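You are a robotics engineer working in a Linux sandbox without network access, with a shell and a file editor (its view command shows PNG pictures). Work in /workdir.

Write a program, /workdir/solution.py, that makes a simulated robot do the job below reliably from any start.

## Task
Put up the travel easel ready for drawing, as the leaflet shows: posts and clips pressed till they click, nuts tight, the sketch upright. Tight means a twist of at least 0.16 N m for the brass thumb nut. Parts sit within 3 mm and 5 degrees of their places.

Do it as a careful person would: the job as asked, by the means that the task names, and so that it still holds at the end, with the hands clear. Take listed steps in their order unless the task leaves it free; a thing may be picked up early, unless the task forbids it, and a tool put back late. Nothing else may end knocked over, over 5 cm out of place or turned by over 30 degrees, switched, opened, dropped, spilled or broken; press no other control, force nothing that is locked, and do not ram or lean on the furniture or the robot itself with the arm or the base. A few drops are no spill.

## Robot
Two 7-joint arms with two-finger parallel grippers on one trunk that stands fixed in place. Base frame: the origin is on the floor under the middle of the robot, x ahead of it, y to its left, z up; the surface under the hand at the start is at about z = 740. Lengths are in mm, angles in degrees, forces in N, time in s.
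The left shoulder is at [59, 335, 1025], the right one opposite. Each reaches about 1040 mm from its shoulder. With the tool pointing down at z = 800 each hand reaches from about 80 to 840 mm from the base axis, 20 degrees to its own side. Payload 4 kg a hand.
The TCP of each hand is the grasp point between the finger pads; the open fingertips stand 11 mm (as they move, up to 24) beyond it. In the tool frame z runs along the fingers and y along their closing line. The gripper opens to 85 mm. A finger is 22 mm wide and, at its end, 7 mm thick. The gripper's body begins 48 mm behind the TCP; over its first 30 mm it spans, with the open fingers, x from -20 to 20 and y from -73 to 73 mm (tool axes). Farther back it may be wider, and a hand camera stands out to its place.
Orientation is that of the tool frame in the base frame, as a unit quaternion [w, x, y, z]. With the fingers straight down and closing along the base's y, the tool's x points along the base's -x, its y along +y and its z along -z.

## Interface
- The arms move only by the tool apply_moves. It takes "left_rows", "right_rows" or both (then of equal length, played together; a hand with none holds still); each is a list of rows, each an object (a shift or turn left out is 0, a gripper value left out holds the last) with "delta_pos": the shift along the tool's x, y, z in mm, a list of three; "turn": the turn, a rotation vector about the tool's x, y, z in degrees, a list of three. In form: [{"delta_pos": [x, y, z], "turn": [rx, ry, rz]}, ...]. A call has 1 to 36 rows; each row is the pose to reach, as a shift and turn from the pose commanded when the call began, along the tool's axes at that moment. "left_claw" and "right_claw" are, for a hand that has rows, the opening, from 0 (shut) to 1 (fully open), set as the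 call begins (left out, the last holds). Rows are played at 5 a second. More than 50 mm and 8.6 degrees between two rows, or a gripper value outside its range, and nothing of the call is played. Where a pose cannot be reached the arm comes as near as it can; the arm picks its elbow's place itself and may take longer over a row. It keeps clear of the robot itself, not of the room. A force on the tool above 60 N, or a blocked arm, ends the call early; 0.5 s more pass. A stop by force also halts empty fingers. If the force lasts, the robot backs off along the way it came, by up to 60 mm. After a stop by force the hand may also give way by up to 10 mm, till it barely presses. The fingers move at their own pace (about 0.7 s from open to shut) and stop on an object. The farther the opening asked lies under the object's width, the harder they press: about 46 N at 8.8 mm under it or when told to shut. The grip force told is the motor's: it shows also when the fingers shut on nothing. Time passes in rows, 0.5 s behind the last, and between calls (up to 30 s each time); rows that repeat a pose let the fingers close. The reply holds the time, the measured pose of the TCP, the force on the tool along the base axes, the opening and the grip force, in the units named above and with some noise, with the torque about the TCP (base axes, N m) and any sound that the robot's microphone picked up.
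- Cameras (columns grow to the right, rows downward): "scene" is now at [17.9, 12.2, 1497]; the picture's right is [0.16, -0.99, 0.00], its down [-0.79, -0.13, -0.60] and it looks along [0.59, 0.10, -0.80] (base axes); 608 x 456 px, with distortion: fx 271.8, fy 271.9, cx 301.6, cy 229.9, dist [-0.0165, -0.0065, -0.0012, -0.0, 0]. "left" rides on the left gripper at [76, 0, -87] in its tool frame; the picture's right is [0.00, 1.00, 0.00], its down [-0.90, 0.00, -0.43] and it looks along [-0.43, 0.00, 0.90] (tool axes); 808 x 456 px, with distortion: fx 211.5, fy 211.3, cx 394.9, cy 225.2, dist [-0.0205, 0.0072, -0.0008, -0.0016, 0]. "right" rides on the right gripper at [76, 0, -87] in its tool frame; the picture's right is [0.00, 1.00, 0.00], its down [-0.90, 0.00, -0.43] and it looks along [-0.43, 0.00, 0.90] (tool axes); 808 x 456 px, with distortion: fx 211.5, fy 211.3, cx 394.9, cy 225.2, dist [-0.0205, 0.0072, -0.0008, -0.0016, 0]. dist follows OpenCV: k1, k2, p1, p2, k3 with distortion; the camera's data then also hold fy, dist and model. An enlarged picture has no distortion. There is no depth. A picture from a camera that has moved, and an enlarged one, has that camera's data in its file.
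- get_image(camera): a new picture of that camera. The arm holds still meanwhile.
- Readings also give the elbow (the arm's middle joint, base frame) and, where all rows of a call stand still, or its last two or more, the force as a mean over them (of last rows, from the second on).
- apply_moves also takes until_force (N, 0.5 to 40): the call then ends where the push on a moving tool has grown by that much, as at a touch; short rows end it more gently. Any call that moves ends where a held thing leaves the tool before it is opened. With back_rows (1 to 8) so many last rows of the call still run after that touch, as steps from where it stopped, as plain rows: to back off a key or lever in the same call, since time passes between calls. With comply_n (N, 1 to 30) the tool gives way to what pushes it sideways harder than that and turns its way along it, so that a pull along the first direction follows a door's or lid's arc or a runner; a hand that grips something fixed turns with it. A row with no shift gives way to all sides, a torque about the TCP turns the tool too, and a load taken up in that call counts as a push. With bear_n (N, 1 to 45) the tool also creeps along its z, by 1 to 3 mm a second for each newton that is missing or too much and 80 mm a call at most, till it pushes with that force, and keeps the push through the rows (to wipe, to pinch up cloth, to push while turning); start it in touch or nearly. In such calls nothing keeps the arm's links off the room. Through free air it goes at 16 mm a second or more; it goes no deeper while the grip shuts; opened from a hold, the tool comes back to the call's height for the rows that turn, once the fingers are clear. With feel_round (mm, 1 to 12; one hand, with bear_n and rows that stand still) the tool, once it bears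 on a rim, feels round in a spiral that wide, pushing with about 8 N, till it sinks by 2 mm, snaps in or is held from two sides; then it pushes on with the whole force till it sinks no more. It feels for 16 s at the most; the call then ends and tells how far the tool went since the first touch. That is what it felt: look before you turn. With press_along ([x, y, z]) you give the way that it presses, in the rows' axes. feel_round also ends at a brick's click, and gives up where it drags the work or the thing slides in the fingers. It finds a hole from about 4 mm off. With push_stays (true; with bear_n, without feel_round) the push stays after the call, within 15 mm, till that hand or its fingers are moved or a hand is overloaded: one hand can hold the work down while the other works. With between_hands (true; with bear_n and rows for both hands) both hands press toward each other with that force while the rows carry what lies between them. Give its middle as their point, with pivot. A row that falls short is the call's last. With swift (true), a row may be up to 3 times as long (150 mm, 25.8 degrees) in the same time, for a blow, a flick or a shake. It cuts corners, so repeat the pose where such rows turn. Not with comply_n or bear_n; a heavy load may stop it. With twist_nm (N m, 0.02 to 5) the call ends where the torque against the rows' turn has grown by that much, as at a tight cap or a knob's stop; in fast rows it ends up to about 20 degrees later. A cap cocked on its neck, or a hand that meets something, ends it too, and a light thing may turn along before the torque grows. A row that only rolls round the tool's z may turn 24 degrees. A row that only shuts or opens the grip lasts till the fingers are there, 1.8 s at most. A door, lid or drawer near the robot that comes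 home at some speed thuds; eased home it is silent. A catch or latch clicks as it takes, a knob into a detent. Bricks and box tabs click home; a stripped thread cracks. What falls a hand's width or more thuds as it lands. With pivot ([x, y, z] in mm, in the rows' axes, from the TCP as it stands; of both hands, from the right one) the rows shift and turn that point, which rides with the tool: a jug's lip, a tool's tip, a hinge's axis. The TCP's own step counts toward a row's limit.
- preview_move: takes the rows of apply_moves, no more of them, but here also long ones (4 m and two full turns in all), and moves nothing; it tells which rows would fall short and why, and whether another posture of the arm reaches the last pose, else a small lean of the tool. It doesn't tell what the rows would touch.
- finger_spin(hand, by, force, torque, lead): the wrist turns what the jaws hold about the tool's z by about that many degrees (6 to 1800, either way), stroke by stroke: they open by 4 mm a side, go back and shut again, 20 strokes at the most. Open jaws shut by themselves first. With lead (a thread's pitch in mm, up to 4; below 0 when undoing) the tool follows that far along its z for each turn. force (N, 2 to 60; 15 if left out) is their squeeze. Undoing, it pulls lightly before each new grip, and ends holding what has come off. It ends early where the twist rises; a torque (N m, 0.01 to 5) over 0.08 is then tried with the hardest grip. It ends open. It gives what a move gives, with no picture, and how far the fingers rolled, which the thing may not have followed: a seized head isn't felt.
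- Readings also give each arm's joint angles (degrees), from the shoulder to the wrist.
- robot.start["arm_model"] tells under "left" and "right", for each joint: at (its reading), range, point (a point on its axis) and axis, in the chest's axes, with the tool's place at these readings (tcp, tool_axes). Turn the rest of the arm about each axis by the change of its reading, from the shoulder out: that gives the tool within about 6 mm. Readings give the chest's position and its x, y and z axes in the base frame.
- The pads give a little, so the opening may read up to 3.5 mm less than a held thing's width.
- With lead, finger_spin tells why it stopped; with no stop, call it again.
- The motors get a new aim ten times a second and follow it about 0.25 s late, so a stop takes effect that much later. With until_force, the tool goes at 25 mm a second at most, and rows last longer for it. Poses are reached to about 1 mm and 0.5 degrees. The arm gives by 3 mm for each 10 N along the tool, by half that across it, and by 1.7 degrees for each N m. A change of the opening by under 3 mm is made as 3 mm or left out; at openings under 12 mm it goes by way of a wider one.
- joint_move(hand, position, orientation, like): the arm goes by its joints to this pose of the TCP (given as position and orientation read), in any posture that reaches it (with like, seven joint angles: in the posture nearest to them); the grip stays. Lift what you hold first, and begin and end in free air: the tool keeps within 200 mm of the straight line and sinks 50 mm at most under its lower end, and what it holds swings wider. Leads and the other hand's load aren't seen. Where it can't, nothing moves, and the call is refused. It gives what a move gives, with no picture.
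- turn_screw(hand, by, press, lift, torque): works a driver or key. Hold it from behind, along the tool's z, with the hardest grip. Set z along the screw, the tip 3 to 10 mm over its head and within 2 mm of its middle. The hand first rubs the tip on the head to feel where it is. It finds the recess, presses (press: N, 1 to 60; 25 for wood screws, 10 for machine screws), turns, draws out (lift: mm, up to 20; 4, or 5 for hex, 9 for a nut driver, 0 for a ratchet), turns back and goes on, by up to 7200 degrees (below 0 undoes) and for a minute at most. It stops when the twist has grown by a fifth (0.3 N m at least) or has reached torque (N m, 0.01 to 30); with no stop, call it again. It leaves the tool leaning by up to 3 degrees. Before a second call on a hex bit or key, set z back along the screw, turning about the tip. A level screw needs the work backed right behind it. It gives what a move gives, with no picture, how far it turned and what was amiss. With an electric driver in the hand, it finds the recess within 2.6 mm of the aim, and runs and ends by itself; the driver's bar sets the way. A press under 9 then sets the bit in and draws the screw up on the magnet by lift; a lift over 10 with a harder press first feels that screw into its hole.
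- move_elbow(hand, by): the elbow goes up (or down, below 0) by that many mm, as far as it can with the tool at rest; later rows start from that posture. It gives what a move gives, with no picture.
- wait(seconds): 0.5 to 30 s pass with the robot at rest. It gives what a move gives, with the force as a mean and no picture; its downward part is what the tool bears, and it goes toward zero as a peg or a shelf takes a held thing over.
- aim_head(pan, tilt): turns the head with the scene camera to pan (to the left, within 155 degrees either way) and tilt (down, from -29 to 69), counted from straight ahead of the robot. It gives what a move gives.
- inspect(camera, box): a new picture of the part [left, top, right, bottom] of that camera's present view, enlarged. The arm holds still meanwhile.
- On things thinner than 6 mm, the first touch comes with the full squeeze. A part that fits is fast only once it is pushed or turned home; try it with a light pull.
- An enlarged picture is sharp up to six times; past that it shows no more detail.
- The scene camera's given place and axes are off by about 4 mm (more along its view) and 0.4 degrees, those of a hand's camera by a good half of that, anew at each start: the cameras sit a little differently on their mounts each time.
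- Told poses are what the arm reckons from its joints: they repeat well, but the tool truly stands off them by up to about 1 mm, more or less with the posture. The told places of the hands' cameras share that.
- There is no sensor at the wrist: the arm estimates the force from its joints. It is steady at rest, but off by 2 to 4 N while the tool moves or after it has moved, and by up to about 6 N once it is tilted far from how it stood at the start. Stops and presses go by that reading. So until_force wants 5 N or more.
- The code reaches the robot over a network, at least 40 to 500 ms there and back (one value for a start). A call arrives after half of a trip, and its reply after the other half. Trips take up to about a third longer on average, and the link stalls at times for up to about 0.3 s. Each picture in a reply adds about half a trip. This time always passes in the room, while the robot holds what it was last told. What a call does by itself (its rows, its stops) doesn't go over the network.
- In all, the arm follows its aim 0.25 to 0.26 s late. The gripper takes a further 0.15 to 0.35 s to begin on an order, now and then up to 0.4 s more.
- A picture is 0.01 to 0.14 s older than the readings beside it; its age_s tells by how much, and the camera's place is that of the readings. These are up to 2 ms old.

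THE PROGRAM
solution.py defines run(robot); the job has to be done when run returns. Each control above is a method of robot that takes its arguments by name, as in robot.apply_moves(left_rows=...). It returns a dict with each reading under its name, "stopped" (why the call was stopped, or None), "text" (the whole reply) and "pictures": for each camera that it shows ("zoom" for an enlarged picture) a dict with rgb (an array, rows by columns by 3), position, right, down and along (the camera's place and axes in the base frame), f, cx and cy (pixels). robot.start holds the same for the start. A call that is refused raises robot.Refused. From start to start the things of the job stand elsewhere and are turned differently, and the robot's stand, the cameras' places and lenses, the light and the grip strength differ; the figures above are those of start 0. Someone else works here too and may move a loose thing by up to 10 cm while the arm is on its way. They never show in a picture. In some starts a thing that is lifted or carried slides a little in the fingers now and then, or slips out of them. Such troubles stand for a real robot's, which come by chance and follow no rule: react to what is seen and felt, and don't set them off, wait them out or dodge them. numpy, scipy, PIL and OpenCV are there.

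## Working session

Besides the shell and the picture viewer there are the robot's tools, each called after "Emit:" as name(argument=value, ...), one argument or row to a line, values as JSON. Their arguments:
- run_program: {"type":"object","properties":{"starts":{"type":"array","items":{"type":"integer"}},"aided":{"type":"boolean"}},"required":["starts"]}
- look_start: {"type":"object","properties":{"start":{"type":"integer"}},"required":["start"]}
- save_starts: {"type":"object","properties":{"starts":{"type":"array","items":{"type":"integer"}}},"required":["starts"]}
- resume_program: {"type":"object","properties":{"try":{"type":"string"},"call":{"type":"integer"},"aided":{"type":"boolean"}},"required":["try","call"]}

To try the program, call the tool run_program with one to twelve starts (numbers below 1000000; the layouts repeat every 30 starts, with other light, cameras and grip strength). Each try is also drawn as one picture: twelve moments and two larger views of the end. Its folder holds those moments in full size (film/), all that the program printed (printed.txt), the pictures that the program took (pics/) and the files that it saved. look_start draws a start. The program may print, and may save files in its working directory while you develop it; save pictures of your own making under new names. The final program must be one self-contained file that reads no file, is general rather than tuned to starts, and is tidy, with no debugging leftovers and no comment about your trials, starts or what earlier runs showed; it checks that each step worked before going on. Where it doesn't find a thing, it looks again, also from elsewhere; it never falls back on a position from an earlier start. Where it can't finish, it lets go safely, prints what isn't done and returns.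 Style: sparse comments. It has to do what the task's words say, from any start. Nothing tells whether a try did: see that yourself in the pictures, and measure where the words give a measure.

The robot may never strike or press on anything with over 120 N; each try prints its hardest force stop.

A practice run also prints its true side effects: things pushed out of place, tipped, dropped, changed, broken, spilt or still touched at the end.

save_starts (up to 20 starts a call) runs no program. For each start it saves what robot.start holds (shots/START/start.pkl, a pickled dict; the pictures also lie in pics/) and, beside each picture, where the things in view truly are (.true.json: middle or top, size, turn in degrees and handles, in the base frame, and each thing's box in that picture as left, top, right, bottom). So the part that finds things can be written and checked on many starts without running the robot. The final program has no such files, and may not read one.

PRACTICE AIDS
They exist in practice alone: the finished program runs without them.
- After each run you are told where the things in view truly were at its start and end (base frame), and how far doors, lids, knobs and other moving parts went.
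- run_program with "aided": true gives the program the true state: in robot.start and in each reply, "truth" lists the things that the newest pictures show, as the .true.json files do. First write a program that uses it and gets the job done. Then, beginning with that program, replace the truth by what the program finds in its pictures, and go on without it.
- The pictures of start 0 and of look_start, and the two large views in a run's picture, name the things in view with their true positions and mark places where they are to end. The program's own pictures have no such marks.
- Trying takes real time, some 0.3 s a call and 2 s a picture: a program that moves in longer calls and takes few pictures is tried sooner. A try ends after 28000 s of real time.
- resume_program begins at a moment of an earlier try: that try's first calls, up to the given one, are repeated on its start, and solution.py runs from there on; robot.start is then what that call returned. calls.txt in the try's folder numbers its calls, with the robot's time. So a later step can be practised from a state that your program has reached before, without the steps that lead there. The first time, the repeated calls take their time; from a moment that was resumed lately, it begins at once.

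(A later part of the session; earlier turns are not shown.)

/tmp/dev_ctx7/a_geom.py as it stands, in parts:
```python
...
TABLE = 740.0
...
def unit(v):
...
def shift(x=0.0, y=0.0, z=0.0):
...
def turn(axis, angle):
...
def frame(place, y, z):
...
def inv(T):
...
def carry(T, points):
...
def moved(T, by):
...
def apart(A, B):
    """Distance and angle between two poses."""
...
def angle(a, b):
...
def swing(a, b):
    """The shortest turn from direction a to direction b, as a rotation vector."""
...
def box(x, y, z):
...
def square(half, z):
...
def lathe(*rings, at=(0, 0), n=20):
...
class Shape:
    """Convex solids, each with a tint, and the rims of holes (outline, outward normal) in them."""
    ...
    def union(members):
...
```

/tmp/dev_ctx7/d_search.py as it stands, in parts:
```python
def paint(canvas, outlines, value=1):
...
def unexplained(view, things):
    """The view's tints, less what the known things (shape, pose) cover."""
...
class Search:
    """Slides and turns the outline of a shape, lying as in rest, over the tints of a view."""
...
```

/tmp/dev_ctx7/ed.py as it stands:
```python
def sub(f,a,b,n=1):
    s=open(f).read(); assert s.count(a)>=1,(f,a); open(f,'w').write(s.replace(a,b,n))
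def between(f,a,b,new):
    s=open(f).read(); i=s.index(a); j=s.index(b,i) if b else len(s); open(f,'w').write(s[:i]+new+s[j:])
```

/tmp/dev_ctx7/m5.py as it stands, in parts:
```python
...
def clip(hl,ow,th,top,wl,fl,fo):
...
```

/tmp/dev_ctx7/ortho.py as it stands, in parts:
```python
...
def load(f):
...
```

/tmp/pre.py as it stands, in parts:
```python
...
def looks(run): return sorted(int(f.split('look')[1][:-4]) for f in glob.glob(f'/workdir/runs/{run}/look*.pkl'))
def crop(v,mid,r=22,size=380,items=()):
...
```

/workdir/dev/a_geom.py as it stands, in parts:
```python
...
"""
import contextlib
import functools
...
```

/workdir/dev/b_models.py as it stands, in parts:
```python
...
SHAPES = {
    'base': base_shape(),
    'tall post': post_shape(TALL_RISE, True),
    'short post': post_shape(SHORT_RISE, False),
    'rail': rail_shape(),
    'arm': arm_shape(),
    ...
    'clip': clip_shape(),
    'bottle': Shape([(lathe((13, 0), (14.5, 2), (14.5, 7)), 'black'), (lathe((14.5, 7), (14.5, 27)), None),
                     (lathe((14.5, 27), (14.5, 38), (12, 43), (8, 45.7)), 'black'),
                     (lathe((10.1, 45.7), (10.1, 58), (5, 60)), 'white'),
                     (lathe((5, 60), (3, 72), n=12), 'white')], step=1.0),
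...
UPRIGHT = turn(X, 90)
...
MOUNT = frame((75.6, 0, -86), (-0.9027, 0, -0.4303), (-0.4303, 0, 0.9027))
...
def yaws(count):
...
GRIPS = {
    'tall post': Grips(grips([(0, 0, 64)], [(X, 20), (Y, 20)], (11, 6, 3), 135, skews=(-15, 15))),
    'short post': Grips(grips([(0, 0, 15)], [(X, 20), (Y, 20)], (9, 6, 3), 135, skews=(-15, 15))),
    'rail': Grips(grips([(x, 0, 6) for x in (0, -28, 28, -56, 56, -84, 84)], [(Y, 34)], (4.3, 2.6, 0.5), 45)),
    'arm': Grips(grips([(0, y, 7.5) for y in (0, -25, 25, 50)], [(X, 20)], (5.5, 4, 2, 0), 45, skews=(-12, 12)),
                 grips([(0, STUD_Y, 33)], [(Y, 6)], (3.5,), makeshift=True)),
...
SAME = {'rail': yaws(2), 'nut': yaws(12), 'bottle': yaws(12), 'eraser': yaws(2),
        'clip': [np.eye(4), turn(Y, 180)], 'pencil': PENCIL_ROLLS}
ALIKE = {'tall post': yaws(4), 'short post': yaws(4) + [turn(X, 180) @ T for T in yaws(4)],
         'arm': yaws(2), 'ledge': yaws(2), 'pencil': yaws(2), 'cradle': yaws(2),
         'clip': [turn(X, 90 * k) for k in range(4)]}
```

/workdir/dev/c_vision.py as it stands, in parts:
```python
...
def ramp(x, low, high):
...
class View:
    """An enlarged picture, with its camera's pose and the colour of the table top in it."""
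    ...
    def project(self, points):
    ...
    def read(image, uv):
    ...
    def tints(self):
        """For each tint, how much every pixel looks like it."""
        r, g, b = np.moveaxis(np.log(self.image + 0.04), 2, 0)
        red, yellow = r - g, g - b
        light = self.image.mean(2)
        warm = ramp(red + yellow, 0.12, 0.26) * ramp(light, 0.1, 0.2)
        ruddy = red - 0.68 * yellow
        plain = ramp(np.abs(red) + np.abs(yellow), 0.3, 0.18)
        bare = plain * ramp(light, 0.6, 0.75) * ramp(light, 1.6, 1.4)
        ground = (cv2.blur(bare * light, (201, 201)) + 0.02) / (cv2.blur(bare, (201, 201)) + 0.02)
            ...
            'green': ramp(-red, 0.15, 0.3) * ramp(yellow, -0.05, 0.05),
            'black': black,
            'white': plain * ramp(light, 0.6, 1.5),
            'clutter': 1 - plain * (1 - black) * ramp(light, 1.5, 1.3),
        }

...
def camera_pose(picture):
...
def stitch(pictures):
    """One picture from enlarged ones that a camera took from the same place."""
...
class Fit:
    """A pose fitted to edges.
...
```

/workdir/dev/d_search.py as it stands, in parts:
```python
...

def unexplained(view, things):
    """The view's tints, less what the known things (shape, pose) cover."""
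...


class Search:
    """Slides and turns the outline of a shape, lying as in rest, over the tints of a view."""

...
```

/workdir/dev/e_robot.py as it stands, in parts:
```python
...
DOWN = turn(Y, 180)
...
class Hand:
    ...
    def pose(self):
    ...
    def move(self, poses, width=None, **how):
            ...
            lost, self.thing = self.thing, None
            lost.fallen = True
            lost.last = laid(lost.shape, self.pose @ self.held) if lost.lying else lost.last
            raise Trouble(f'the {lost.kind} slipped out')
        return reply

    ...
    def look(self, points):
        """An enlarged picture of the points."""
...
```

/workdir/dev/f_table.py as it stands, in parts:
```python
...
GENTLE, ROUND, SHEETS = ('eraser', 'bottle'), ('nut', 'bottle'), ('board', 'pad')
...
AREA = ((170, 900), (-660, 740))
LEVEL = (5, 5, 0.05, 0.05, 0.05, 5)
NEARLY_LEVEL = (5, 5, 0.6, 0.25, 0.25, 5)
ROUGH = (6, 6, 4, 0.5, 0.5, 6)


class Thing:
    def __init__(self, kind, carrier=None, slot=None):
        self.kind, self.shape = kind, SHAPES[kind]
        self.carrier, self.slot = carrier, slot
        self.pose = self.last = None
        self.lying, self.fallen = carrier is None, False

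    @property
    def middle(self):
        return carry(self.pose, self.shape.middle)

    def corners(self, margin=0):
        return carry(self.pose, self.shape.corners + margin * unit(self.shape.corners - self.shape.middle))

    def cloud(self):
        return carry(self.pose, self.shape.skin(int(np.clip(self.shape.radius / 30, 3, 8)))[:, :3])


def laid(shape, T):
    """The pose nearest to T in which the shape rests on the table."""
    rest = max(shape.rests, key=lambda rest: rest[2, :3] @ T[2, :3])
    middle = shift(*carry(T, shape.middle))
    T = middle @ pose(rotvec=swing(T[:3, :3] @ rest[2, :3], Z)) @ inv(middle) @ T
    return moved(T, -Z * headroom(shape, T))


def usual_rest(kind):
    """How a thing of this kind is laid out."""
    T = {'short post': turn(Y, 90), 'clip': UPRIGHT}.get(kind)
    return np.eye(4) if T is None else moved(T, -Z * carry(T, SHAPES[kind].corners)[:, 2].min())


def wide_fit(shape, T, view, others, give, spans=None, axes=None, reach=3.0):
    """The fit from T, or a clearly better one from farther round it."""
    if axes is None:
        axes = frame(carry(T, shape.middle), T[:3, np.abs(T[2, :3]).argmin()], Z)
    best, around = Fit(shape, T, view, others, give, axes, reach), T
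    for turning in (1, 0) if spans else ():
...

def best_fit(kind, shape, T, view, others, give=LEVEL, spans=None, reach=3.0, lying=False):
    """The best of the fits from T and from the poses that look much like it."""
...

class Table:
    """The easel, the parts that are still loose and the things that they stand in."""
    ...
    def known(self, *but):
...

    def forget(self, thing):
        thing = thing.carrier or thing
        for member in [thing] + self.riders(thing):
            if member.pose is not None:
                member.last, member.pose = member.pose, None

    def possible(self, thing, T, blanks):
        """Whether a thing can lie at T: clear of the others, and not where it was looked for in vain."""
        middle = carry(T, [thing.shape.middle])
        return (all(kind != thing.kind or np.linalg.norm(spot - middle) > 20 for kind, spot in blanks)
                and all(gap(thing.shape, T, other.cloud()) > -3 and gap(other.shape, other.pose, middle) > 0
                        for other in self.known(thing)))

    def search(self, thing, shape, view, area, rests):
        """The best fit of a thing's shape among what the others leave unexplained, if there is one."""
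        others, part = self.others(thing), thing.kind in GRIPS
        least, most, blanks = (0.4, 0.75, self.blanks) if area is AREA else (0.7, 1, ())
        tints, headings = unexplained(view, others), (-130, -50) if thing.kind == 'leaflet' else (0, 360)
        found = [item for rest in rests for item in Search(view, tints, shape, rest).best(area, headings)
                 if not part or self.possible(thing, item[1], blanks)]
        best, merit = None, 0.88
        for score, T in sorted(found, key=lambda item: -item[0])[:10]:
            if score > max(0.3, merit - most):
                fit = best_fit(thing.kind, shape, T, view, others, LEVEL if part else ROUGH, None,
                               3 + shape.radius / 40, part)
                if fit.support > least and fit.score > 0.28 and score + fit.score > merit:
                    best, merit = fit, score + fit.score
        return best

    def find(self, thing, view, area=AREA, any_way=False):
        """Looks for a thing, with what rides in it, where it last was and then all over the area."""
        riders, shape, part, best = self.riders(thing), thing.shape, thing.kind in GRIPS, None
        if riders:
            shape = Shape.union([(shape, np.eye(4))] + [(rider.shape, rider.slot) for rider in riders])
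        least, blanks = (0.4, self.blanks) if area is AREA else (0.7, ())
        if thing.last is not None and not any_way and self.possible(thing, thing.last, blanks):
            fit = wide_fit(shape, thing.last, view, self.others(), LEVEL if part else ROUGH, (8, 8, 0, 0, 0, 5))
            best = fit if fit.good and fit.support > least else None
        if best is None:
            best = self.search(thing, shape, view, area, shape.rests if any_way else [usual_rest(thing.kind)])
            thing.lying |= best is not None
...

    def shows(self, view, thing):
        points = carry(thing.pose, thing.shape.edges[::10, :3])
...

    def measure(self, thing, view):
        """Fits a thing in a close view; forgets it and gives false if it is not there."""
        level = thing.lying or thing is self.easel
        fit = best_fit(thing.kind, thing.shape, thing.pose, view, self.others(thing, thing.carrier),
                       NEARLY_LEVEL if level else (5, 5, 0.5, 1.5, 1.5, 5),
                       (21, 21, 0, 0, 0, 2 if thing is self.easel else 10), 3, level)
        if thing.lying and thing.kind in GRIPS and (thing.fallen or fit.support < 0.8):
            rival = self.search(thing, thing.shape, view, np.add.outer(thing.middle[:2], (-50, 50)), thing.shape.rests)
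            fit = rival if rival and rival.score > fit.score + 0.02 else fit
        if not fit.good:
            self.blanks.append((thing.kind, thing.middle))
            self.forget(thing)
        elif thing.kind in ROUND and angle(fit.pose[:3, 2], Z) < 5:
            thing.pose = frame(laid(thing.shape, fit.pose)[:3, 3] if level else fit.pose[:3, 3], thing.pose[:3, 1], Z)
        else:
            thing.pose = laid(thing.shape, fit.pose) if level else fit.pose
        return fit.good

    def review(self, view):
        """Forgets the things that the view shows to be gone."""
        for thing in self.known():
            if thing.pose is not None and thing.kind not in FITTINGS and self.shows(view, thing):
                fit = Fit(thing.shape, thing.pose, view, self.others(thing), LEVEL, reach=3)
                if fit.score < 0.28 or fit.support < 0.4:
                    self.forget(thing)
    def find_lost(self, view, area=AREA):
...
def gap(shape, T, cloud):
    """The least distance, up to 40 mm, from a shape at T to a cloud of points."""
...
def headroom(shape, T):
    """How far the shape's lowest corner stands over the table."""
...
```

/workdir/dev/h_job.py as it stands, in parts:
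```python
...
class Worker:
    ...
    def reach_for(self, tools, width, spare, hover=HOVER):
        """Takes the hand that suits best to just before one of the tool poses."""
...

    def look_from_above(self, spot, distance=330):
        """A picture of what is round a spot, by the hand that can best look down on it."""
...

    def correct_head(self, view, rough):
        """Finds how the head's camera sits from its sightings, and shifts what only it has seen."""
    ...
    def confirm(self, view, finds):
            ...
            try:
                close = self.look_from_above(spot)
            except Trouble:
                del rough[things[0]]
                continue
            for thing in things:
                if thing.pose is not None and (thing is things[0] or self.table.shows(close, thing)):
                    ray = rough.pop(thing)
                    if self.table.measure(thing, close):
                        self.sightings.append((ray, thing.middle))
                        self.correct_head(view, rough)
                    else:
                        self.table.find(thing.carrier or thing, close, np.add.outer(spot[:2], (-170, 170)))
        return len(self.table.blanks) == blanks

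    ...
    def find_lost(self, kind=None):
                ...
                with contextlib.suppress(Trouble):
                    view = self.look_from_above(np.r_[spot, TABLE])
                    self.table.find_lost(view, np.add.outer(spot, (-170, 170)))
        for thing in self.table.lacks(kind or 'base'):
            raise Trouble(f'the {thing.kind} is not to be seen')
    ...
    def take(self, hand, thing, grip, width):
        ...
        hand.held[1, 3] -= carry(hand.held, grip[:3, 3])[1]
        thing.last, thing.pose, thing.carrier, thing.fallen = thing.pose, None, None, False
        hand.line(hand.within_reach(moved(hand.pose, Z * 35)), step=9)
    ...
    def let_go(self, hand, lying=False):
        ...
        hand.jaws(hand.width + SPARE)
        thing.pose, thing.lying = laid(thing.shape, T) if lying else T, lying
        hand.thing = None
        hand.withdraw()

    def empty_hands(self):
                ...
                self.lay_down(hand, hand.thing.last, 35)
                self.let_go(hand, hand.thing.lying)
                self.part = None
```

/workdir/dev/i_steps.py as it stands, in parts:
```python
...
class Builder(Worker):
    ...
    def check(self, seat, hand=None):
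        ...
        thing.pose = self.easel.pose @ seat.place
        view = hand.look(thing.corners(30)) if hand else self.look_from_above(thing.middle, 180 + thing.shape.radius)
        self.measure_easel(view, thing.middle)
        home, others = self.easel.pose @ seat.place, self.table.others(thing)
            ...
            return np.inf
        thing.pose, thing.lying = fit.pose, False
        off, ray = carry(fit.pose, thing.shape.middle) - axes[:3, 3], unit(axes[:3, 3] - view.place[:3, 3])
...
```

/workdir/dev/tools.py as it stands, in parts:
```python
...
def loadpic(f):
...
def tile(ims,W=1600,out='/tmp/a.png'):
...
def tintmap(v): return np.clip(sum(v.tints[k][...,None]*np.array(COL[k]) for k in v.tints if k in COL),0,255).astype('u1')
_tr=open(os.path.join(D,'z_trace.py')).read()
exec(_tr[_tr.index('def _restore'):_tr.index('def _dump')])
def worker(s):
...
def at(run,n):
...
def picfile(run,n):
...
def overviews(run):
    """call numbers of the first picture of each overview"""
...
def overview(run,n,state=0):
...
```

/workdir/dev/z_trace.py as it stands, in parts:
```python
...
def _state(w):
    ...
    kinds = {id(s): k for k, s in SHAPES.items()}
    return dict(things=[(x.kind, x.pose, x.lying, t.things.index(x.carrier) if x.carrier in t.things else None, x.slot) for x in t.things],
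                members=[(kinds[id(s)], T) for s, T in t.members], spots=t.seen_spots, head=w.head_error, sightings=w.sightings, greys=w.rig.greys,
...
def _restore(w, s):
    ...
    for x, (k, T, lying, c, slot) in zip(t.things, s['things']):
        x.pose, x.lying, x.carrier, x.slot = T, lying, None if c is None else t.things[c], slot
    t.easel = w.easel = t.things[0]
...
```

```bash
cd /workdir/dev; python - <<'E'
from ed import *
between('d_search.py','def unexplained','class Search','''def unexplained(view, things, piled):
    """The view's tints, less what the known things cover; where things may be piled, less only their own."""
    covers = collections.defaultdict(lambda: np.zeros(view.image.shape[:2], np.uint8))
    for k, (shape, T, *_) in enumerate([*things, *view.blockers]):
        for solid, tint in zip(shape.solids, shape.tints):
            uv, depth = view.project(carry(T, solid))
            if depth.min() > 5:
                paint(covers[tint if piled and k < len(things) else None], [uv])
                paint(covers['clutter'], [uv])
    return {name: tint * (1 - cv2.dilate(covers[name] | covers[None], np.ones((3, 3))))
            for name, tint in view.tints.items()}


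''')
sub('a_geom.py','import contextlib','import collections\nimport contextlib')
between('f_table.py','ROUGH =','def wide_fit','''ROUGH = (6, 6, 4, 0.5, 0.5, 6)
STOWED = (5, 5, 0.5, 1.5, 1.5, 5)
LOOSE = (5, 5, 5, 6, 6, 6)


class Thing:
    """A thing is upset if it may lie any way up: after a fall, or once it was not where it had been."""

    def __init__(self, kind, carrier=None, slot=None):
        self.kind, self.shape = kind, SHAPES[kind]
        self.carrier, self.slot = carrier, slot
        self.pose = self.last = None
        self.upset = False

    @property
    def middle(self):
        return carry(self.pose, self.shape.middle)

    def corners(self, margin=0):
        return carry(self.pose, self.shape.corners + margin * unit(self.shape.corners - self.shape.middle))

    def cloud(self):
        return carry(self.pose, self.shape.skin(int(np.clip(self.shape.radius / 30, 3, 8)))[:, :3])


def laid(shape, T):
    """The pose nearest to T in which the shape rests on the table."""
    rest = max(shape.rests, key=lambda rest: rest[2, :3] @ T[2, :3])
    middle = shift(*carry(T, shape.middle))
    T = middle @ pose(rotvec=swing(T[:3, :3] @ rest[2, :3], Z)) @ inv(middle) @ T
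    return moved(T, -Z * headroom(shape, T))


def lies(shape, T):
    return max(apart(laid(shape, T), T)) < 1.5


def usual_rest(kind):
    """How a thing of this kind is laid out."""
    T = {'short post': turn(Y, 90), 'clip': UPRIGHT}.get(kind)
    return np.eye(4) if T is None else moved(T, -Z * carry(T, SHAPES[kind].corners)[:, 2].min())


@functools.cache
def distinct_rests(kind):
    """The ways in which a part can lie, with only one of those that look the same."""
    rests = []
    for T in SHAPES[kind].rests:
        if all(angle(T[2, :3], (rest @ same)[2, :3]) > 20 for rest in rests for same in SAME.get(kind, [np.eye(4)])):
            rests.append(T)
    return rests


def propped(shape, T, eye, cloud):
    """The pose in which a shape that is seen at T comes to rest on the table and on a cloud of points."""
    relief = np.full((512, 512), TABLE)
    np.maximum.at(relief, tuple((cloud[:, :2] // 4).astype(int).T), cloud[:, 2])
    relief = cv2.morphologyEx(relief, cv2.MORPH_CLOSE, np.ones((3, 3)))
    middle, skin = carry(T, shape.middle), shape.skin(4)[:, :3] - shape.middle
    tilts = Rotation.from_rotvec(box(range(-12, 13, 2), range(-12, 13, 2), (0,)), degrees=True)
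    T = T.copy()
    for _ in range(4):
        options = tilts.as_matrix() @ T[:3, :3]
        points = skin[::len(skin) // 1500 + 1] @ options.transpose(0, 2, 1)
        under = relief[tuple(np.moveaxis((points[..., :2] + middle[:2]) // 4, 2, 0).astype(int))]
        heights = (under - points[..., 2]).max(1)
        best = np.argmin(heights + tilts.magnitude())
        middle = eye + (middle - eye) * (heights[best] - eye[2]) / (middle[2] - eye[2])
        T[:3, :3], T[:3, 3] = options[best], middle - options[best] @ shape.middle
    return T


''')
between('f_table.py','def best_fit','class Table','''def best_fit(kind, shape, T, view, others, give=LEVEL, spans=None, reach=3.0):
    """The best of the fits from T and from the poses that look much like it."""
    middle, lying = shift(*shape.middle), kind in GRIPS and lies(shape, T)
    starts = [T @ middle @ alike @ inv(middle) for alike in ALIKE.get(kind, [np.eye(4)])]
    fits = [wide_fit(shape, laid(shape, T) if lying else T, view, others, give, spans, reach=reach) for T in starts]
    return max(fits, key=lambda fit: fit.score + 0.01 * (fit is fits[0]))


''')
between('f_table.py','    def forget','    def shows','''    def forget(self, thing):
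        thing = thing.carrier or thing
        thing.upset = thing.kind in GRIPS
        for member in [thing] + self.riders(thing):
            if member.pose is not None:
                member.last, member.pose = member.pose, None

    def clear(self, thing, T):
        """Whether a thing at T would be outside of all the others."""
        return all(gap(thing.shape, T, other.cloud()) > -3
                   and gap(other.shape, other.pose, carry(T, [thing.shape.middle])) > 0 for other in self.known(thing))

    def blank(self, thing, T):
        """Whether the head was wrong before about such a thing at T."""
        return any(kind == thing.kind and np.linalg.norm(spot - carry(T, thing.shape.middle)) < 20
                   for kind, spot in self.blanks)

    def search(self, thing, shape, view, area, rests, piled=False):
        """Fits of a thing's shape among what the others leave unexplained, the likeliest last."""
        others, part = self.others(thing), thing.kind in GRIPS
        least, most = (0.4, 0.75) if area is AREA else (0.7, 1)
        tints, headings = unexplained(view, others, piled), (-130, -50) if thing.kind == 'leaflet' else (0, 360)
        found = sorted((item for rest in rests for item in Search(view, tints, shape, rest).best(area, headings)
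                        if item[0] > 0.3), key=lambda item: -item[0])
        if piled:
            cloud = np.vstack([other.cloud() for other in self.known(thing)])
            found = [(score, propped(shape, T, view.place[:3, 3], cloud)) for score, T in found[:14]]
        found = [(score, T) for score, T in found if not (area is AREA and self.blank(thing, T))
                 and (not lies(shape, T) if piled else not part or self.clear(thing, T))]
        fits, give = [(0.88, None)], LOOSE if piled else LEVEL if part else ROUGH
        for score, T in found[:10]:
            if area is not AREA or score > fits[-1][0] - most:
                fit = best_fit(thing.kind, shape, T, view, others, give, None, 3 + shape.radius / 40)
                if fit.support > least and fit.score > 0.28 and score + fit.score > 0.88:
                    fits = sorted(fits + [(score + fit.score, fit)], key=lambda item: item[0])
        return [fit for _, fit in fits[1:]]

    def find(self, thing, view, area=AREA, any_way=False):
        """Looks for a thing, with what rides in it, where it last was and then all over the area."""
        riders, shape, part, fits = self.riders(thing), thing.shape, thing.kind in GRIPS, []
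        if riders:
            shape = Shape.union([(shape, np.eye(4))] + [(rider.shape, rider.slot) for rider in riders])
        if thing.last is not None and not any_way and not (area is AREA and self.blank(thing, thing.last)):
            fit = wide_fit(shape, thing.last, view, self.others(), LEVEL if part else ROUGH, (8, 8, 0, 0, 0, 5))
            fits = [fit] * (fit.good and (area is AREA or fit.support > 0.7) and fit.score > 0.28)
        for piled in (False, True)[:1 + any_way]:
            rests = distinct_rests(thing.kind) if any_way else [usual_rest(thing.kind)]
            fits = fits or self.search(thing, shape, view, area, rests, piled)
        if fits:
            T = fits[-1].pose
            thing.pose = T if part else frame(np.r_[T[:2, 3], TABLE], np.cross(Z, T[:3, 0]), Z)
            thing.upset |= any_way
            self.seen_spots += [] if thing.upset else [thing.middle[:2]]
            for rider in riders:
                rider.pose = thing.pose @ rider.slot
            for rider in riders:
                rider.pose = best_fit(rider.kind, rider.shape, rider.pose, view, self.others(rider), reach=2).pose

''')
between('f_table.py','    def measure','    def review','''    def measure(self, thing, view):
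        """Fits a thing in a close view; forgets it and gives false if it is not there."""
        shape = thing.shape
        give = NEARLY_LEVEL if thing is self.easel or lies(shape, thing.pose) else LOOSE if thing.upset else STOWED
        fit = best_fit(thing.kind, shape, thing.pose, view, self.others(thing, thing.carrier), give,
                       (21, 21, 0, 0, 0, 2 if thing is self.easel else 10))
        fits = [(fit, give)]
        if thing.upset:
            area, rests = np.add.outer(thing.middle[:2], (-50, 50)), distinct_rests(thing.kind)
            fits += [(rival, NEARLY_LEVEL) for rival in self.search(thing, shape, view, area, rests)]
            rests = [moved(rest, Z * headroom(shape, thing.pose)) for rest in rests]
            fits += [(rival, LOOSE) for rival in self.search(thing, shape, view, area, rests, True)]
        fit, give = max(fits, key=lambda item: item[0].evidence * item[0].good * (0.85 if item[1] is LOOSE else 1))
        T = laid(shape, fit.pose) if give is NEARLY_LEVEL else fit.pose
        if not fit.good:
            self.blanks.append((thing.kind, thing.middle))
            self.forget(thing)
        elif thing.kind in ROUND and angle(T[:3, 2], Z) < 5 > angle(thing.pose[:3, 2], Z):
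            thing.pose = frame(T[:3, 3], thing.pose[:3, 1], Z)
        else:
            thing.pose = T
        return fit.good

''')
sub('e_robot.py','''            lost.fallen = True
            lost.last = laid(lost.shape, self.pose @ self.held) if lost.lying else lost.last
''','''            lost.upset = True
            if lies(lost.shape, lost.last):
                lost.last = laid(lost.shape, self.pose @ self.held)
''')
sub('h_job.py','thing.carrier, thing.fallen =','thing.carrier, thing.upset =')
sub('h_job.py','''        thing.pose, thing.lying = laid(thing.shape, T) if lying else T, lying
        hand.thing = None
''','''        thing.pose, hand.thing = laid(thing.shape, T) if lying else T, None
''')
sub('h_job.py','self.let_go(hand, hand.thing.lying)','self.let_go(hand, lies(hand.thing.shape, hand.thing.last))')
sub('i_steps.py','thing.pose, thing.lying = fit.pose, False','thing.pose = fit.pose')
between('h_job.py','    def look_from_above','    def correct_head','''    def hover(self, spot, distance=330):
        """Takes the hand that can best look down on a spot there."""
        tools = []
        for yaw, lean in itertools.product(yaws(12), (15, 30, 45)):
            T = yaw @ turn(Y, lean) @ DOWN
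            eye = T @ MOUNT
            tools.append(moved(T, spot - eye[:3, 3] - distance * (eye[:3, 2] + 0.15 * eye[:3, 1])))
        return self.reach_for(tools, 85, 25, 0)[0]

''')
sub('h_job.py','''                close = self.look_from_above(spot)
            except Trouble:
                del rough[things[0]]
                continue
''','''                hand = self.hover(spot)
            except Trouble:
                del rough[things[0]]
                continue
            close = hand.look(spot + square(150, 0))
''')
sub('h_job.py','''                    if self.table.measure(thing, close):
                        self.sightings.append((ray, thing.middle))
                        self.correct_head(view, rough)
                    else:
                        self.table.find(thing.carrier or thing, close, np.add.outer(spot[:2], (-170, 170)))
''','''                    if not self.table.measure(thing, hand.look(thing.corners(40)) if thing.upset else close):
                        self.table.find(thing.carrier or thing, close, np.add.outer(spot[:2], (-170, 170)))
                    elif not thing.upset:
                        self.sightings.append((ray, thing.middle))
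                        self.correct_head(view, rough)
''')
sub('h_job.py','''                    view = self.look_from_above(np.r_[spot, TABLE])
                    self.table.find_lost(view, np.add.outer(spot, (-170, 170)))
''','''                    view = self.hover(np.r_[spot, TABLE]).look(np.r_[spot, TABLE] + square(150, 0))
                    self.table.find_lost(view, np.add.outer(spot, (-170, 170)))
''')
sub('i_steps.py','''        view = hand.look(thing.corners(30)) if hand else self.look_from_above(thing.middle, 180 + thing.shape.radius)
''','''        hand = hand or self.hover(thing.middle, 180 + thing.shape.radius)
        view = hand.look(thing.corners(max(30, 90 - thing.shape.radius)))
''')
sub('z_trace.py','(x.kind, x.pose, x.lying,','(x.kind, x.pose, x.upset,')
sub('z_trace.py','x.pose, x.lying, x.carrier, x.slot = T, lying,','x.pose, x.upset, x.carrier, x.slot = T, lying and s.get("v", 0) > 0,')
sub('z_trace.py',"return dict(things=","return dict(v=1, things=")
E
grep -n "lying\|fallen\|look_from_above\|possible" [a-j]_*.py; cat > t8.py <<'E'
"""t8.py run kind look_before overview [close looks...]: find a fallen thing"""
exec(open('/tmp/pre.py').read())
import time
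def case(run,kind,before,ov,closes=()):
    s=pickle.load(open(f'/workdir/runs/{run}/look{before}.pkl','rb')); w=worker(s)
    t=next(x for x in w.table.things if x.kind==kind and x.pose is None or x.kind==kind and sum(y.kind==kind for y in w.table.things)==1); t.pose=None; t.upset=True; t.carrier=None
    p=stitch([loadpic(picfile(run,ov+k)) for k in range(6)]); v=View(p,camera_pose(p)@s['head'],s['greys']['scene'])
    t0=time.time(); w.table.find_lost(v); ims=[]
    print(run,kind,'head',None if t.pose is None else (t.middle.round(),t.pose[2,:3].round(2),lies(t.shape,t.pose)),f'{time.time()-t0:.0f}s')
    if t.pose is None: return ims,w,t
    ims.append(crop(v,t.middle,t.shape.radius+25,300,[(t.shape,t.pose)]))
    ok=0
    for n in looks(run):
        if n>ov and ok<2:
            s=pickle.load(open(f'/workdir/runs/{run}/look{n}.pkl','rb'))
            if angle(t.middle-s['place'][:3,3],s['place'][:3,2])>30 or np.linalg.norm(t.middle-s['place'][:3,3])>420: continue
            _,h,c=at(run,n)
            if not w.table.shows(c,t): continue
            t0=time.time(); keep=t.pose; r=w.table.measure(t,c); ok+=1
            if not r: t.pose=keep
            f=Fit(t.shape,t.pose,c,w.table.others(t),(.1,)*6,reach=1)
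            print('   close',n,r,t.middle.round(1),t.pose[2,:3].round(2),lies(t.shape,t.pose),f'{f.support:.2f}/{f.tint:.2f} {time.time()-t0:.0f}s')
            ims.append(crop(c,t.middle,t.shape.radius+25,300,[(t.shape,t.pose)]))
    return ims,w,t
if __name__=='__main__':
    ims=[]; keep={}
    for c in (('024_start13','pencil',548,552),('024_start16','clip',459,449),('024_start20','bottle',554,559),('024_start21','pencil',483,488),('024_start48','bottle',816,821),('024_start14','eraser',511,651),('024_start14','clip',403,407),('024_start48','nut',217,overviews('024_start48')[1])):
        try: i,w,t=case(*c); ims+=i; keep[c[:2]]=(_st(w) if 0 else None,t.pose)
        except StopIteration: print(c,'none lost')
    tile(ims,1830); pickle.dump(keep,open('/tmp/fallen.pkl','wb'))
E
python t8.py
```

```text
d_search.py:23:    """Slides and turns the outline of a shape, lying as in rest, over the tints of a view."""
f_table.py:102:    middle, lying = shift(*shape.middle), kind in GRIPS and lies(shape, T)
f_table.py:104:    fits = [wide_fit(shape, laid(shape, T) if lying else T, view, others, give, spans, reach=reach) for T in starts]
g_plan.py:30:    """Whether a part may be left lying so between two grips."""
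h_job.py:191:            self.let_go(hand, lying=target is None)
h_job.py:283:    def let_go(self, hand, lying=False):
h_job.py:286:        thing.pose, hand.thing = laid(thing.shape, T) if lying else T, None
024_start13 pencil head (array([334.,  61., 763.]), array([0.  , 0.88, 0.48]), np.False_) 5s
   close 561 True [340.7  65.7 763.1] [ 0.01  0.   -1.  ] False 0.85/0.66 2s
   close 593 True [341.6  62.  762.2] [ 0.01  0.01 -1.  ] False 0.87/0.59 2s
024_start16 clip head (array([ 536., -247.,  772.]), array([-0.01, -0.09,  1.  ]), np.False_) 8s
   close 459 True [ 536.3 -247.3  772. ] [ 0.04 -0.06  1.  ] False 0.94/0.91 3s
   close 508 True [ 535.7 -247.   771.6] [-0.02 -0.06 -1.  ] False 0.94/0.90 3s
024_start20 bottle head None 16s
024_start21 pencil head (array([413.,   9., 740.]), array([-0.,  0.,  1.]), np.False_) 2s
   close 498 True [411.8   9.8 743.5] [ 0. -0. -1.] True 0.76/0.82 2s
   close 513 True [411.4   6.7 743.5] [-0. -0. -1.] True 0.83/0.80 2s
024_start48 bottle head (array([ 514., -247.,  754.]), array([ 0.71, -0.71, -0.  ]), np.True_) 9s
   close 829 True [ 513.8 -245.6  754.3] [ 0.71 -0.71  0.  ] True 0.87/0.69 1s
   close 841 True [ 513.6 -246.1  754.3] [ 0.71 -0.71  0.  ] True 0.86/0.68 2s
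024_start14 eraser head (array([ 889., -288.,  753.]), array([0., 0., 1.]), np.True_) 1s
('024_start14', 'clip', 403, 407) none lost
024_start48 nut head (array([ 431., -163.,  746.]), array([-0., -0.,  1.]), np.True_) 1s
   close 230 True [ 431.9 -166.1  746.5] [0. 0. 1.] True 0.65/0.87 1s
   close 233 True [ 432.8 -163.6  746.5] [-0.  0. -1.] True 0.86/0.96 1s
```

View /tmp/a.png

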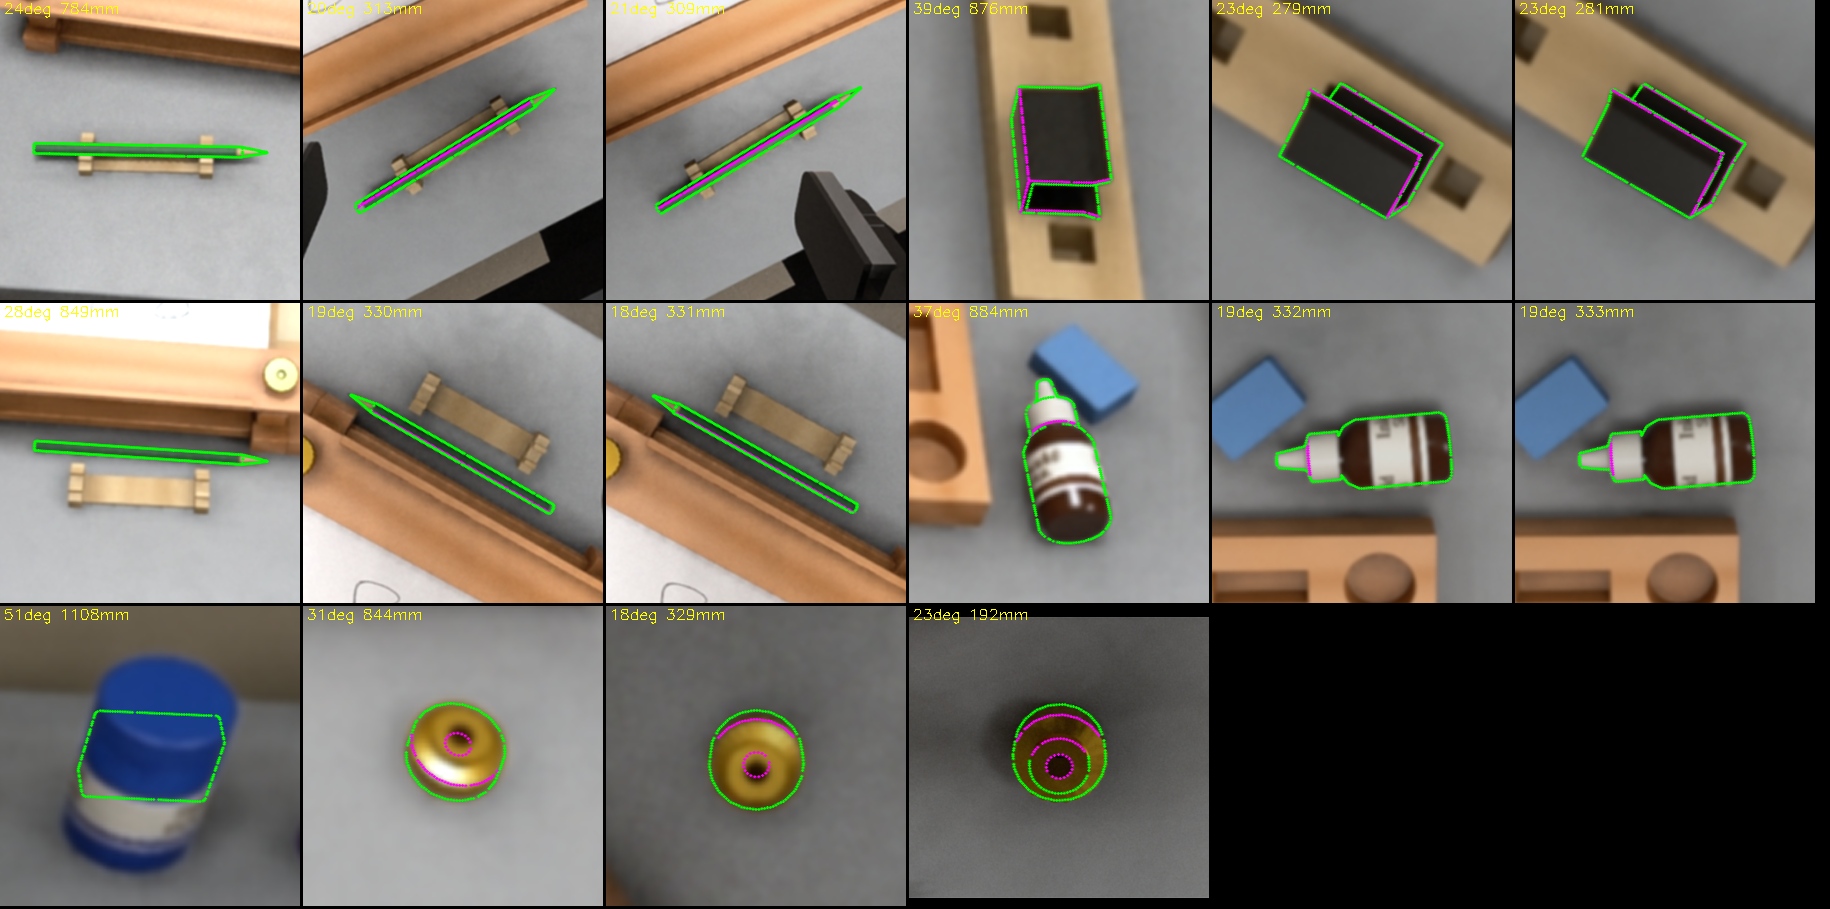

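```bash
cd /workdir/dev; cat > /tmp/q.py <<'E'
exec(open('/tmp/pre.py').read())
run,kind,before,ov='024_start20','bottle',554,559
s=pickle.load(open(f'/workdir/runs/{run}/look{before}.pkl','rb')); w=worker(s)
t=next(x for x in w.table.things if x.kind==kind); t.pose=None
p=stitch([loadpic(picfile(run,ov+k)) for k in range(6)]); v=View(p,camera_pose(p)@s['head'],s['greys']['scene'])
print([r[2,:3].round(2) for r in distinct_rests('bottle')])
views=[v]
for n in looks(run):
    if n>ov and len(views)<3:
        s=pickle.load(open(f'/workdir/runs/{run}/look{n}.pkl','rb'))
        if angle(np.array([741,-254,754])-s['place'][:3,3],s['place'][:3,2])<30: views.append(at(run,n)[2])
ims=[]
for v in views:
    tints=unexplained(v,w.table.others(),False); items=[]
    for r in distinct_rests('bottle'):
        for sc,T in Search(v,tints,t.shape,r).best(np.add.outer((741,-254),(-60,60)))[:3]:
            f=Fit(t.shape,T,v,w.table.others(),LEVEL,reach=4); print(round(sc,2),carry(T,t.shape.middle).round(),T[:3,2].round(2),round(f.support,2),round(f.tint,2)); items.append((sc,T))
    mid=np.array([741,-254,754.]); ims.append(crop(v,mid,60,300)); ims.append(crop(v,mid,60,300,[(t.shape,max(items,key=lambda i:i[0])[1])]))
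    keep=v.image; v.image=np.dstack([v.tints['black'],v.tints['clutter']*0,v.tints['white']])*1.7; ims.append(crop(v,mid,60,300)); v.image=keep
tile(ims,920)
E
python /tmp/q.py
```

```text
[array([ 0.71, -0.71,  0.  ]), array([ 0.,  0., -1.]), array([0., 0., 1.])]
0.4 [ 740. -285.  754.] [ 0.29 -0.96  0.  ] 0.27 0.52
0.37 [ 744. -254.  754.] [-0.11  0.99  0.  ] 0.81 0.57
0.33 [ 714. -248.  754.] [-0.97  0.24  0.  ] 0.28 0.36
0.29 [ 677. -233.  776.] [-0.  0. -1.] 0.16 0.38
0.21 [ 707. -237.  776.] [ 0. -0. -1.] 0.2 0.28
0.15 [ 673. -214.  776.] [ 0. -0. -1.] 0.14 0.2
0.32 [ 715. -252.  776.] [0. 0. 1.] 0.26 0.35
0.3 [ 715. -247.  776.] [0. 0. 1.] 0.27 0.33
0.25 [ 741. -283.  776.] [0. 0. 1.] 0.33 0.32
0.46 [ 747. -252.  754.] [-0.28  0.96  0.  ] 0.41 0.64
0.37 [ 754. -280.  754.] [-0.86  0.52  0.  ] 0.21 0.37
0.32 [677. -36. 754.] [ 0.7  -0.71  0.  ] 0.08 0.38
0.35 [ 757. -249.  776.] [-0.  0. -1.] 0.29 0.32
0.29 [ 759. -271.  776.] [-0. -0. -1.] 0.34 0.32
0.33 [ 743. -243.  776.] [0. 0. 1.] 0.21 0.42
0.31 [ 748. -256.  776.] [0. 0. 1.] 0.38 0.47
0.3 [ 751. -273.  776.] [0. 0. 1.] 0.43 0.42
0.38 [ 744. -285.  754.] [ 0.14 -0.99  0.  ] 0.5 0.51
0.37 [ 740. -254.  754.] [-0.17  0.99  0.  ] 0.87 0.57
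0.32 [674. -34. 754.] [ 0.49 -0.87  0.  ] 0.19 0.39
0.35 [ 746. -241.  776.] [ 0. -0. -1.] 0.44 0.34
0.16 [ 750. -273.  776.] [ 0.  0. -1.] 0.41 0.14
0.14 [ 750. -266.  776.] [-0. -0. -1.] 0.37 0.18
0.29 [ 740. -260.  776.] [0. 0. 1.] 0.48 0.49
0.21 [ 746. -292.  776.] [0. 0. 1.] 0.16 0.24
0.12 [ 770. -319.  776.] [0. 0. 1.] 0.0 0.1
```

View /tmp/a.png

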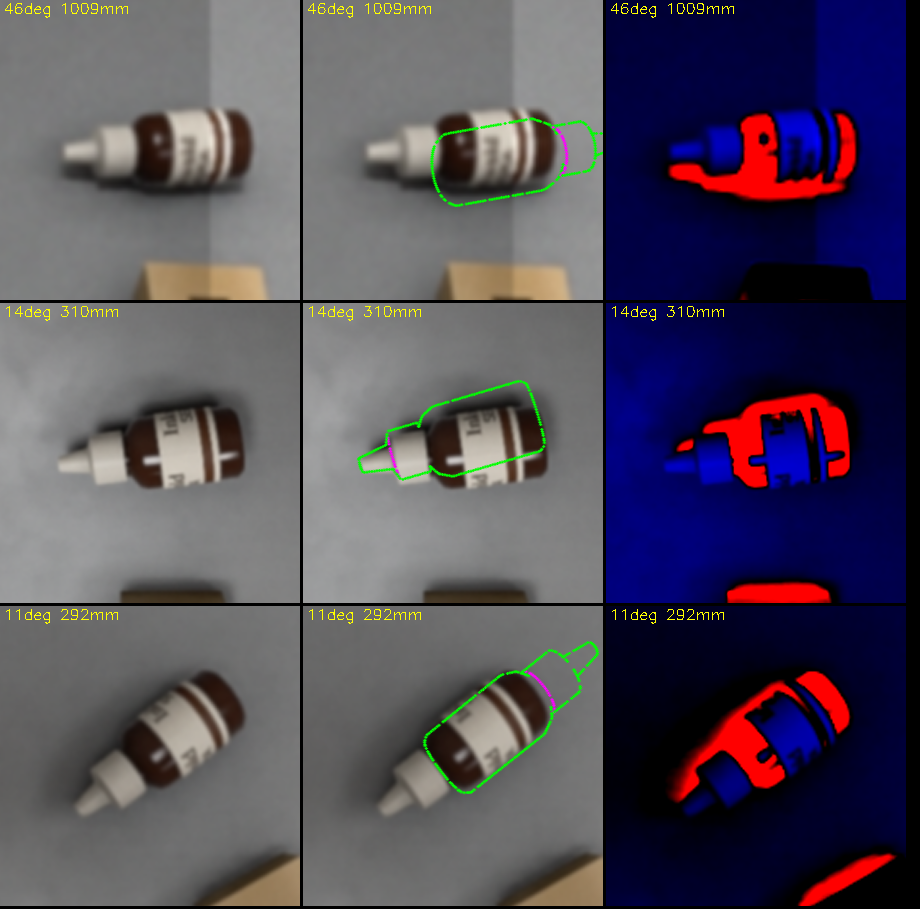

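```bash
cd /workdir/dev; cp /tmp/q.py /tmp/q20.py; python - <<'E'
from ed import *
sub('c_vision.py',"""            'black': black,
""","""            'black': black,
            'sepia': ramp(light / ground, 0.7, 0.5) * ramp(red, 0.12, 0.3),
""")
between('b_models.py',"    'bottle': Shape(","                     (lathe((10.1, 45.7)","""    'bottle': Shape([(lathe((13, 0), (14.5, 2), (14.5, 7)), 'sepia'), (lathe((14.5, 7), (14.5, 31)), None),
                     (lathe((14.5, 31), (14.5, 38), (12, 43), (8, 45.7)), 'sepia'),
""")
E
sed -i "s/v.tints\['black'\]/v.tints['sepia']/" /tmp/q20.py; python /tmp/q20.py | awk '$1>0.3'; cat > /tmp/q.py <<'E'
exec(open('/tmp/pre.py').read())
ims=[]
for run in sorted(glob.glob('/workdir/runs/02[345]*')):
    run=os.path.basename(run)
    v=overview(run,overviews(run)[0]); w=worker(pickle.load(open(f'/workdir/runs/{run}/state0.pkl','rb')))
    t=next(x for x in w.table.things if x.kind=='bottle')
    if t.pose is None: continue
    tints=unexplained(v,w.table.others(t),False); out=[]
    for sc,T in Search(v,tints,t.shape,np.eye(4)).best(AREA)[:2]:
        f=Fit(t.shape,T,v,w.table.others(t),LEVEL,reach=4); out.append(f'{sc:.2f} {f.support:.2f}/{f.tint:.2f} d{np.linalg.norm(carry(T,t.shape.middle)-t.middle):.0f}')
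    print(run,out)
    ims.append(crop(v,t.middle,45,130)); v.image=np.dstack([v.tints['sepia'],v.tints['clutter']*0,v.tints['white']])*1.7; ims.append(crop(v,t.middle,45,130))
tile(ims)
E
python /tmp/q.py
```

```text
[array([ 0.71, -0.71,  0.  ]), array([ 0.,  0., -1.]), array([0., 0., 1.])]
0.42 [ 747. -255.  754.] [-0.02  1.    0.  ] 0.64 0.52
0.42 [ 749. -287.  754.] [ 0.08 -1.    0.  ] 0.4 0.52
0.42 [ 750. -288.  754.] [ 0.08 -1.    0.  ] 0.4 0.52
0.46 [ 738. -254.  754.] [-0.17  0.99  0.  ] 0.82 0.61
0.34 [ 745. -284.  754.] [-0.43  0.9   0.  ] 0.26 0.39
0.32 [ 738. -220.  754.] [-0.14  0.99  0.  ] 0.21 0.37
0.38 [ 744. -285.  754.] [ 0.14 -0.99  0.  ] 0.47 0.48
0.38 [ 740. -254.  754.] [-0.17  0.99  0.  ] 0.87 0.49
023_start10 ['0.68 0.86/0.65 d2', '0.36 0.06/0.33 d68']
023_start3 ['0.54 0.91/0.57 d1']
023_start4 ['0.69 0.89/0.71 d1', '0.38 0.07/0.33 d33']
023_start5 ['0.67 0.88/0.69 d1', '0.42 0.16/0.38 d425']
023_start55 ['0.66 0.89/0.65 d1', '0.29 0.00/0.28 d86']
023_start6 ['0.56 0.91/0.57 d1']
023_start7 ['0.60 0.87/0.60 d1', '0.59 0.86/0.62 d1']
023_start8 ['0.65 0.87/0.64 d1', '0.53 0.57/0.57 d7']
024_start12 ['0.64 0.92/0.63 d1', '0.64 0.92/0.64 d1']
024_start13 ['0.58 0.88/0.57 d1', '0.51 0.88/0.58 d4']
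024_start14 ['0.65 0.90/0.63 d0', '0.30 0.04/0.28 d680']
024_start16 ['0.62 0.89/0.67 d1', '0.29 0.29/0.32 d33']
024_start17 ['0.53 0.93/0.52 d1', '0.36 0.16/0.29 d314']
024_start20 ['0.55 0.90/0.55 d0', '0.55 0.86/0.58 d0']
024_start21 ['0.61 0.93/0.63 d0', '0.60 0.94/0.63 d0']
024_start48 ['0.61 0.93/0.63 d0', '0.28 0.29/0.35 d33']
025_start22 ['0.57 0.91/0.58 d1', '0.36 0.17/0.36 d281']
025_start23 ['0.60 0.89/0.63 d1']
025_start26 ['0.66 0.93/0.68 d1', '0.61 0.90/0.67 d3']
025_start28 ['0.54 0.89/0.57 d1', '0.54 0.89/0.54 d0']
025_start29 ['0.61 0.90/0.61 d1', '0.31 0.32/0.36 d29']
025_start37 ['0.57 0.90/0.58 d1', '0.56 0.91/0.58 d1']
025_start57 ['0.56 0.92/0.56 d1', '0.54 0.92/0.58 d1']
025_start85 ['0.63 0.87/0.64 d1', '0.23 0.11/0.20 d39']
```

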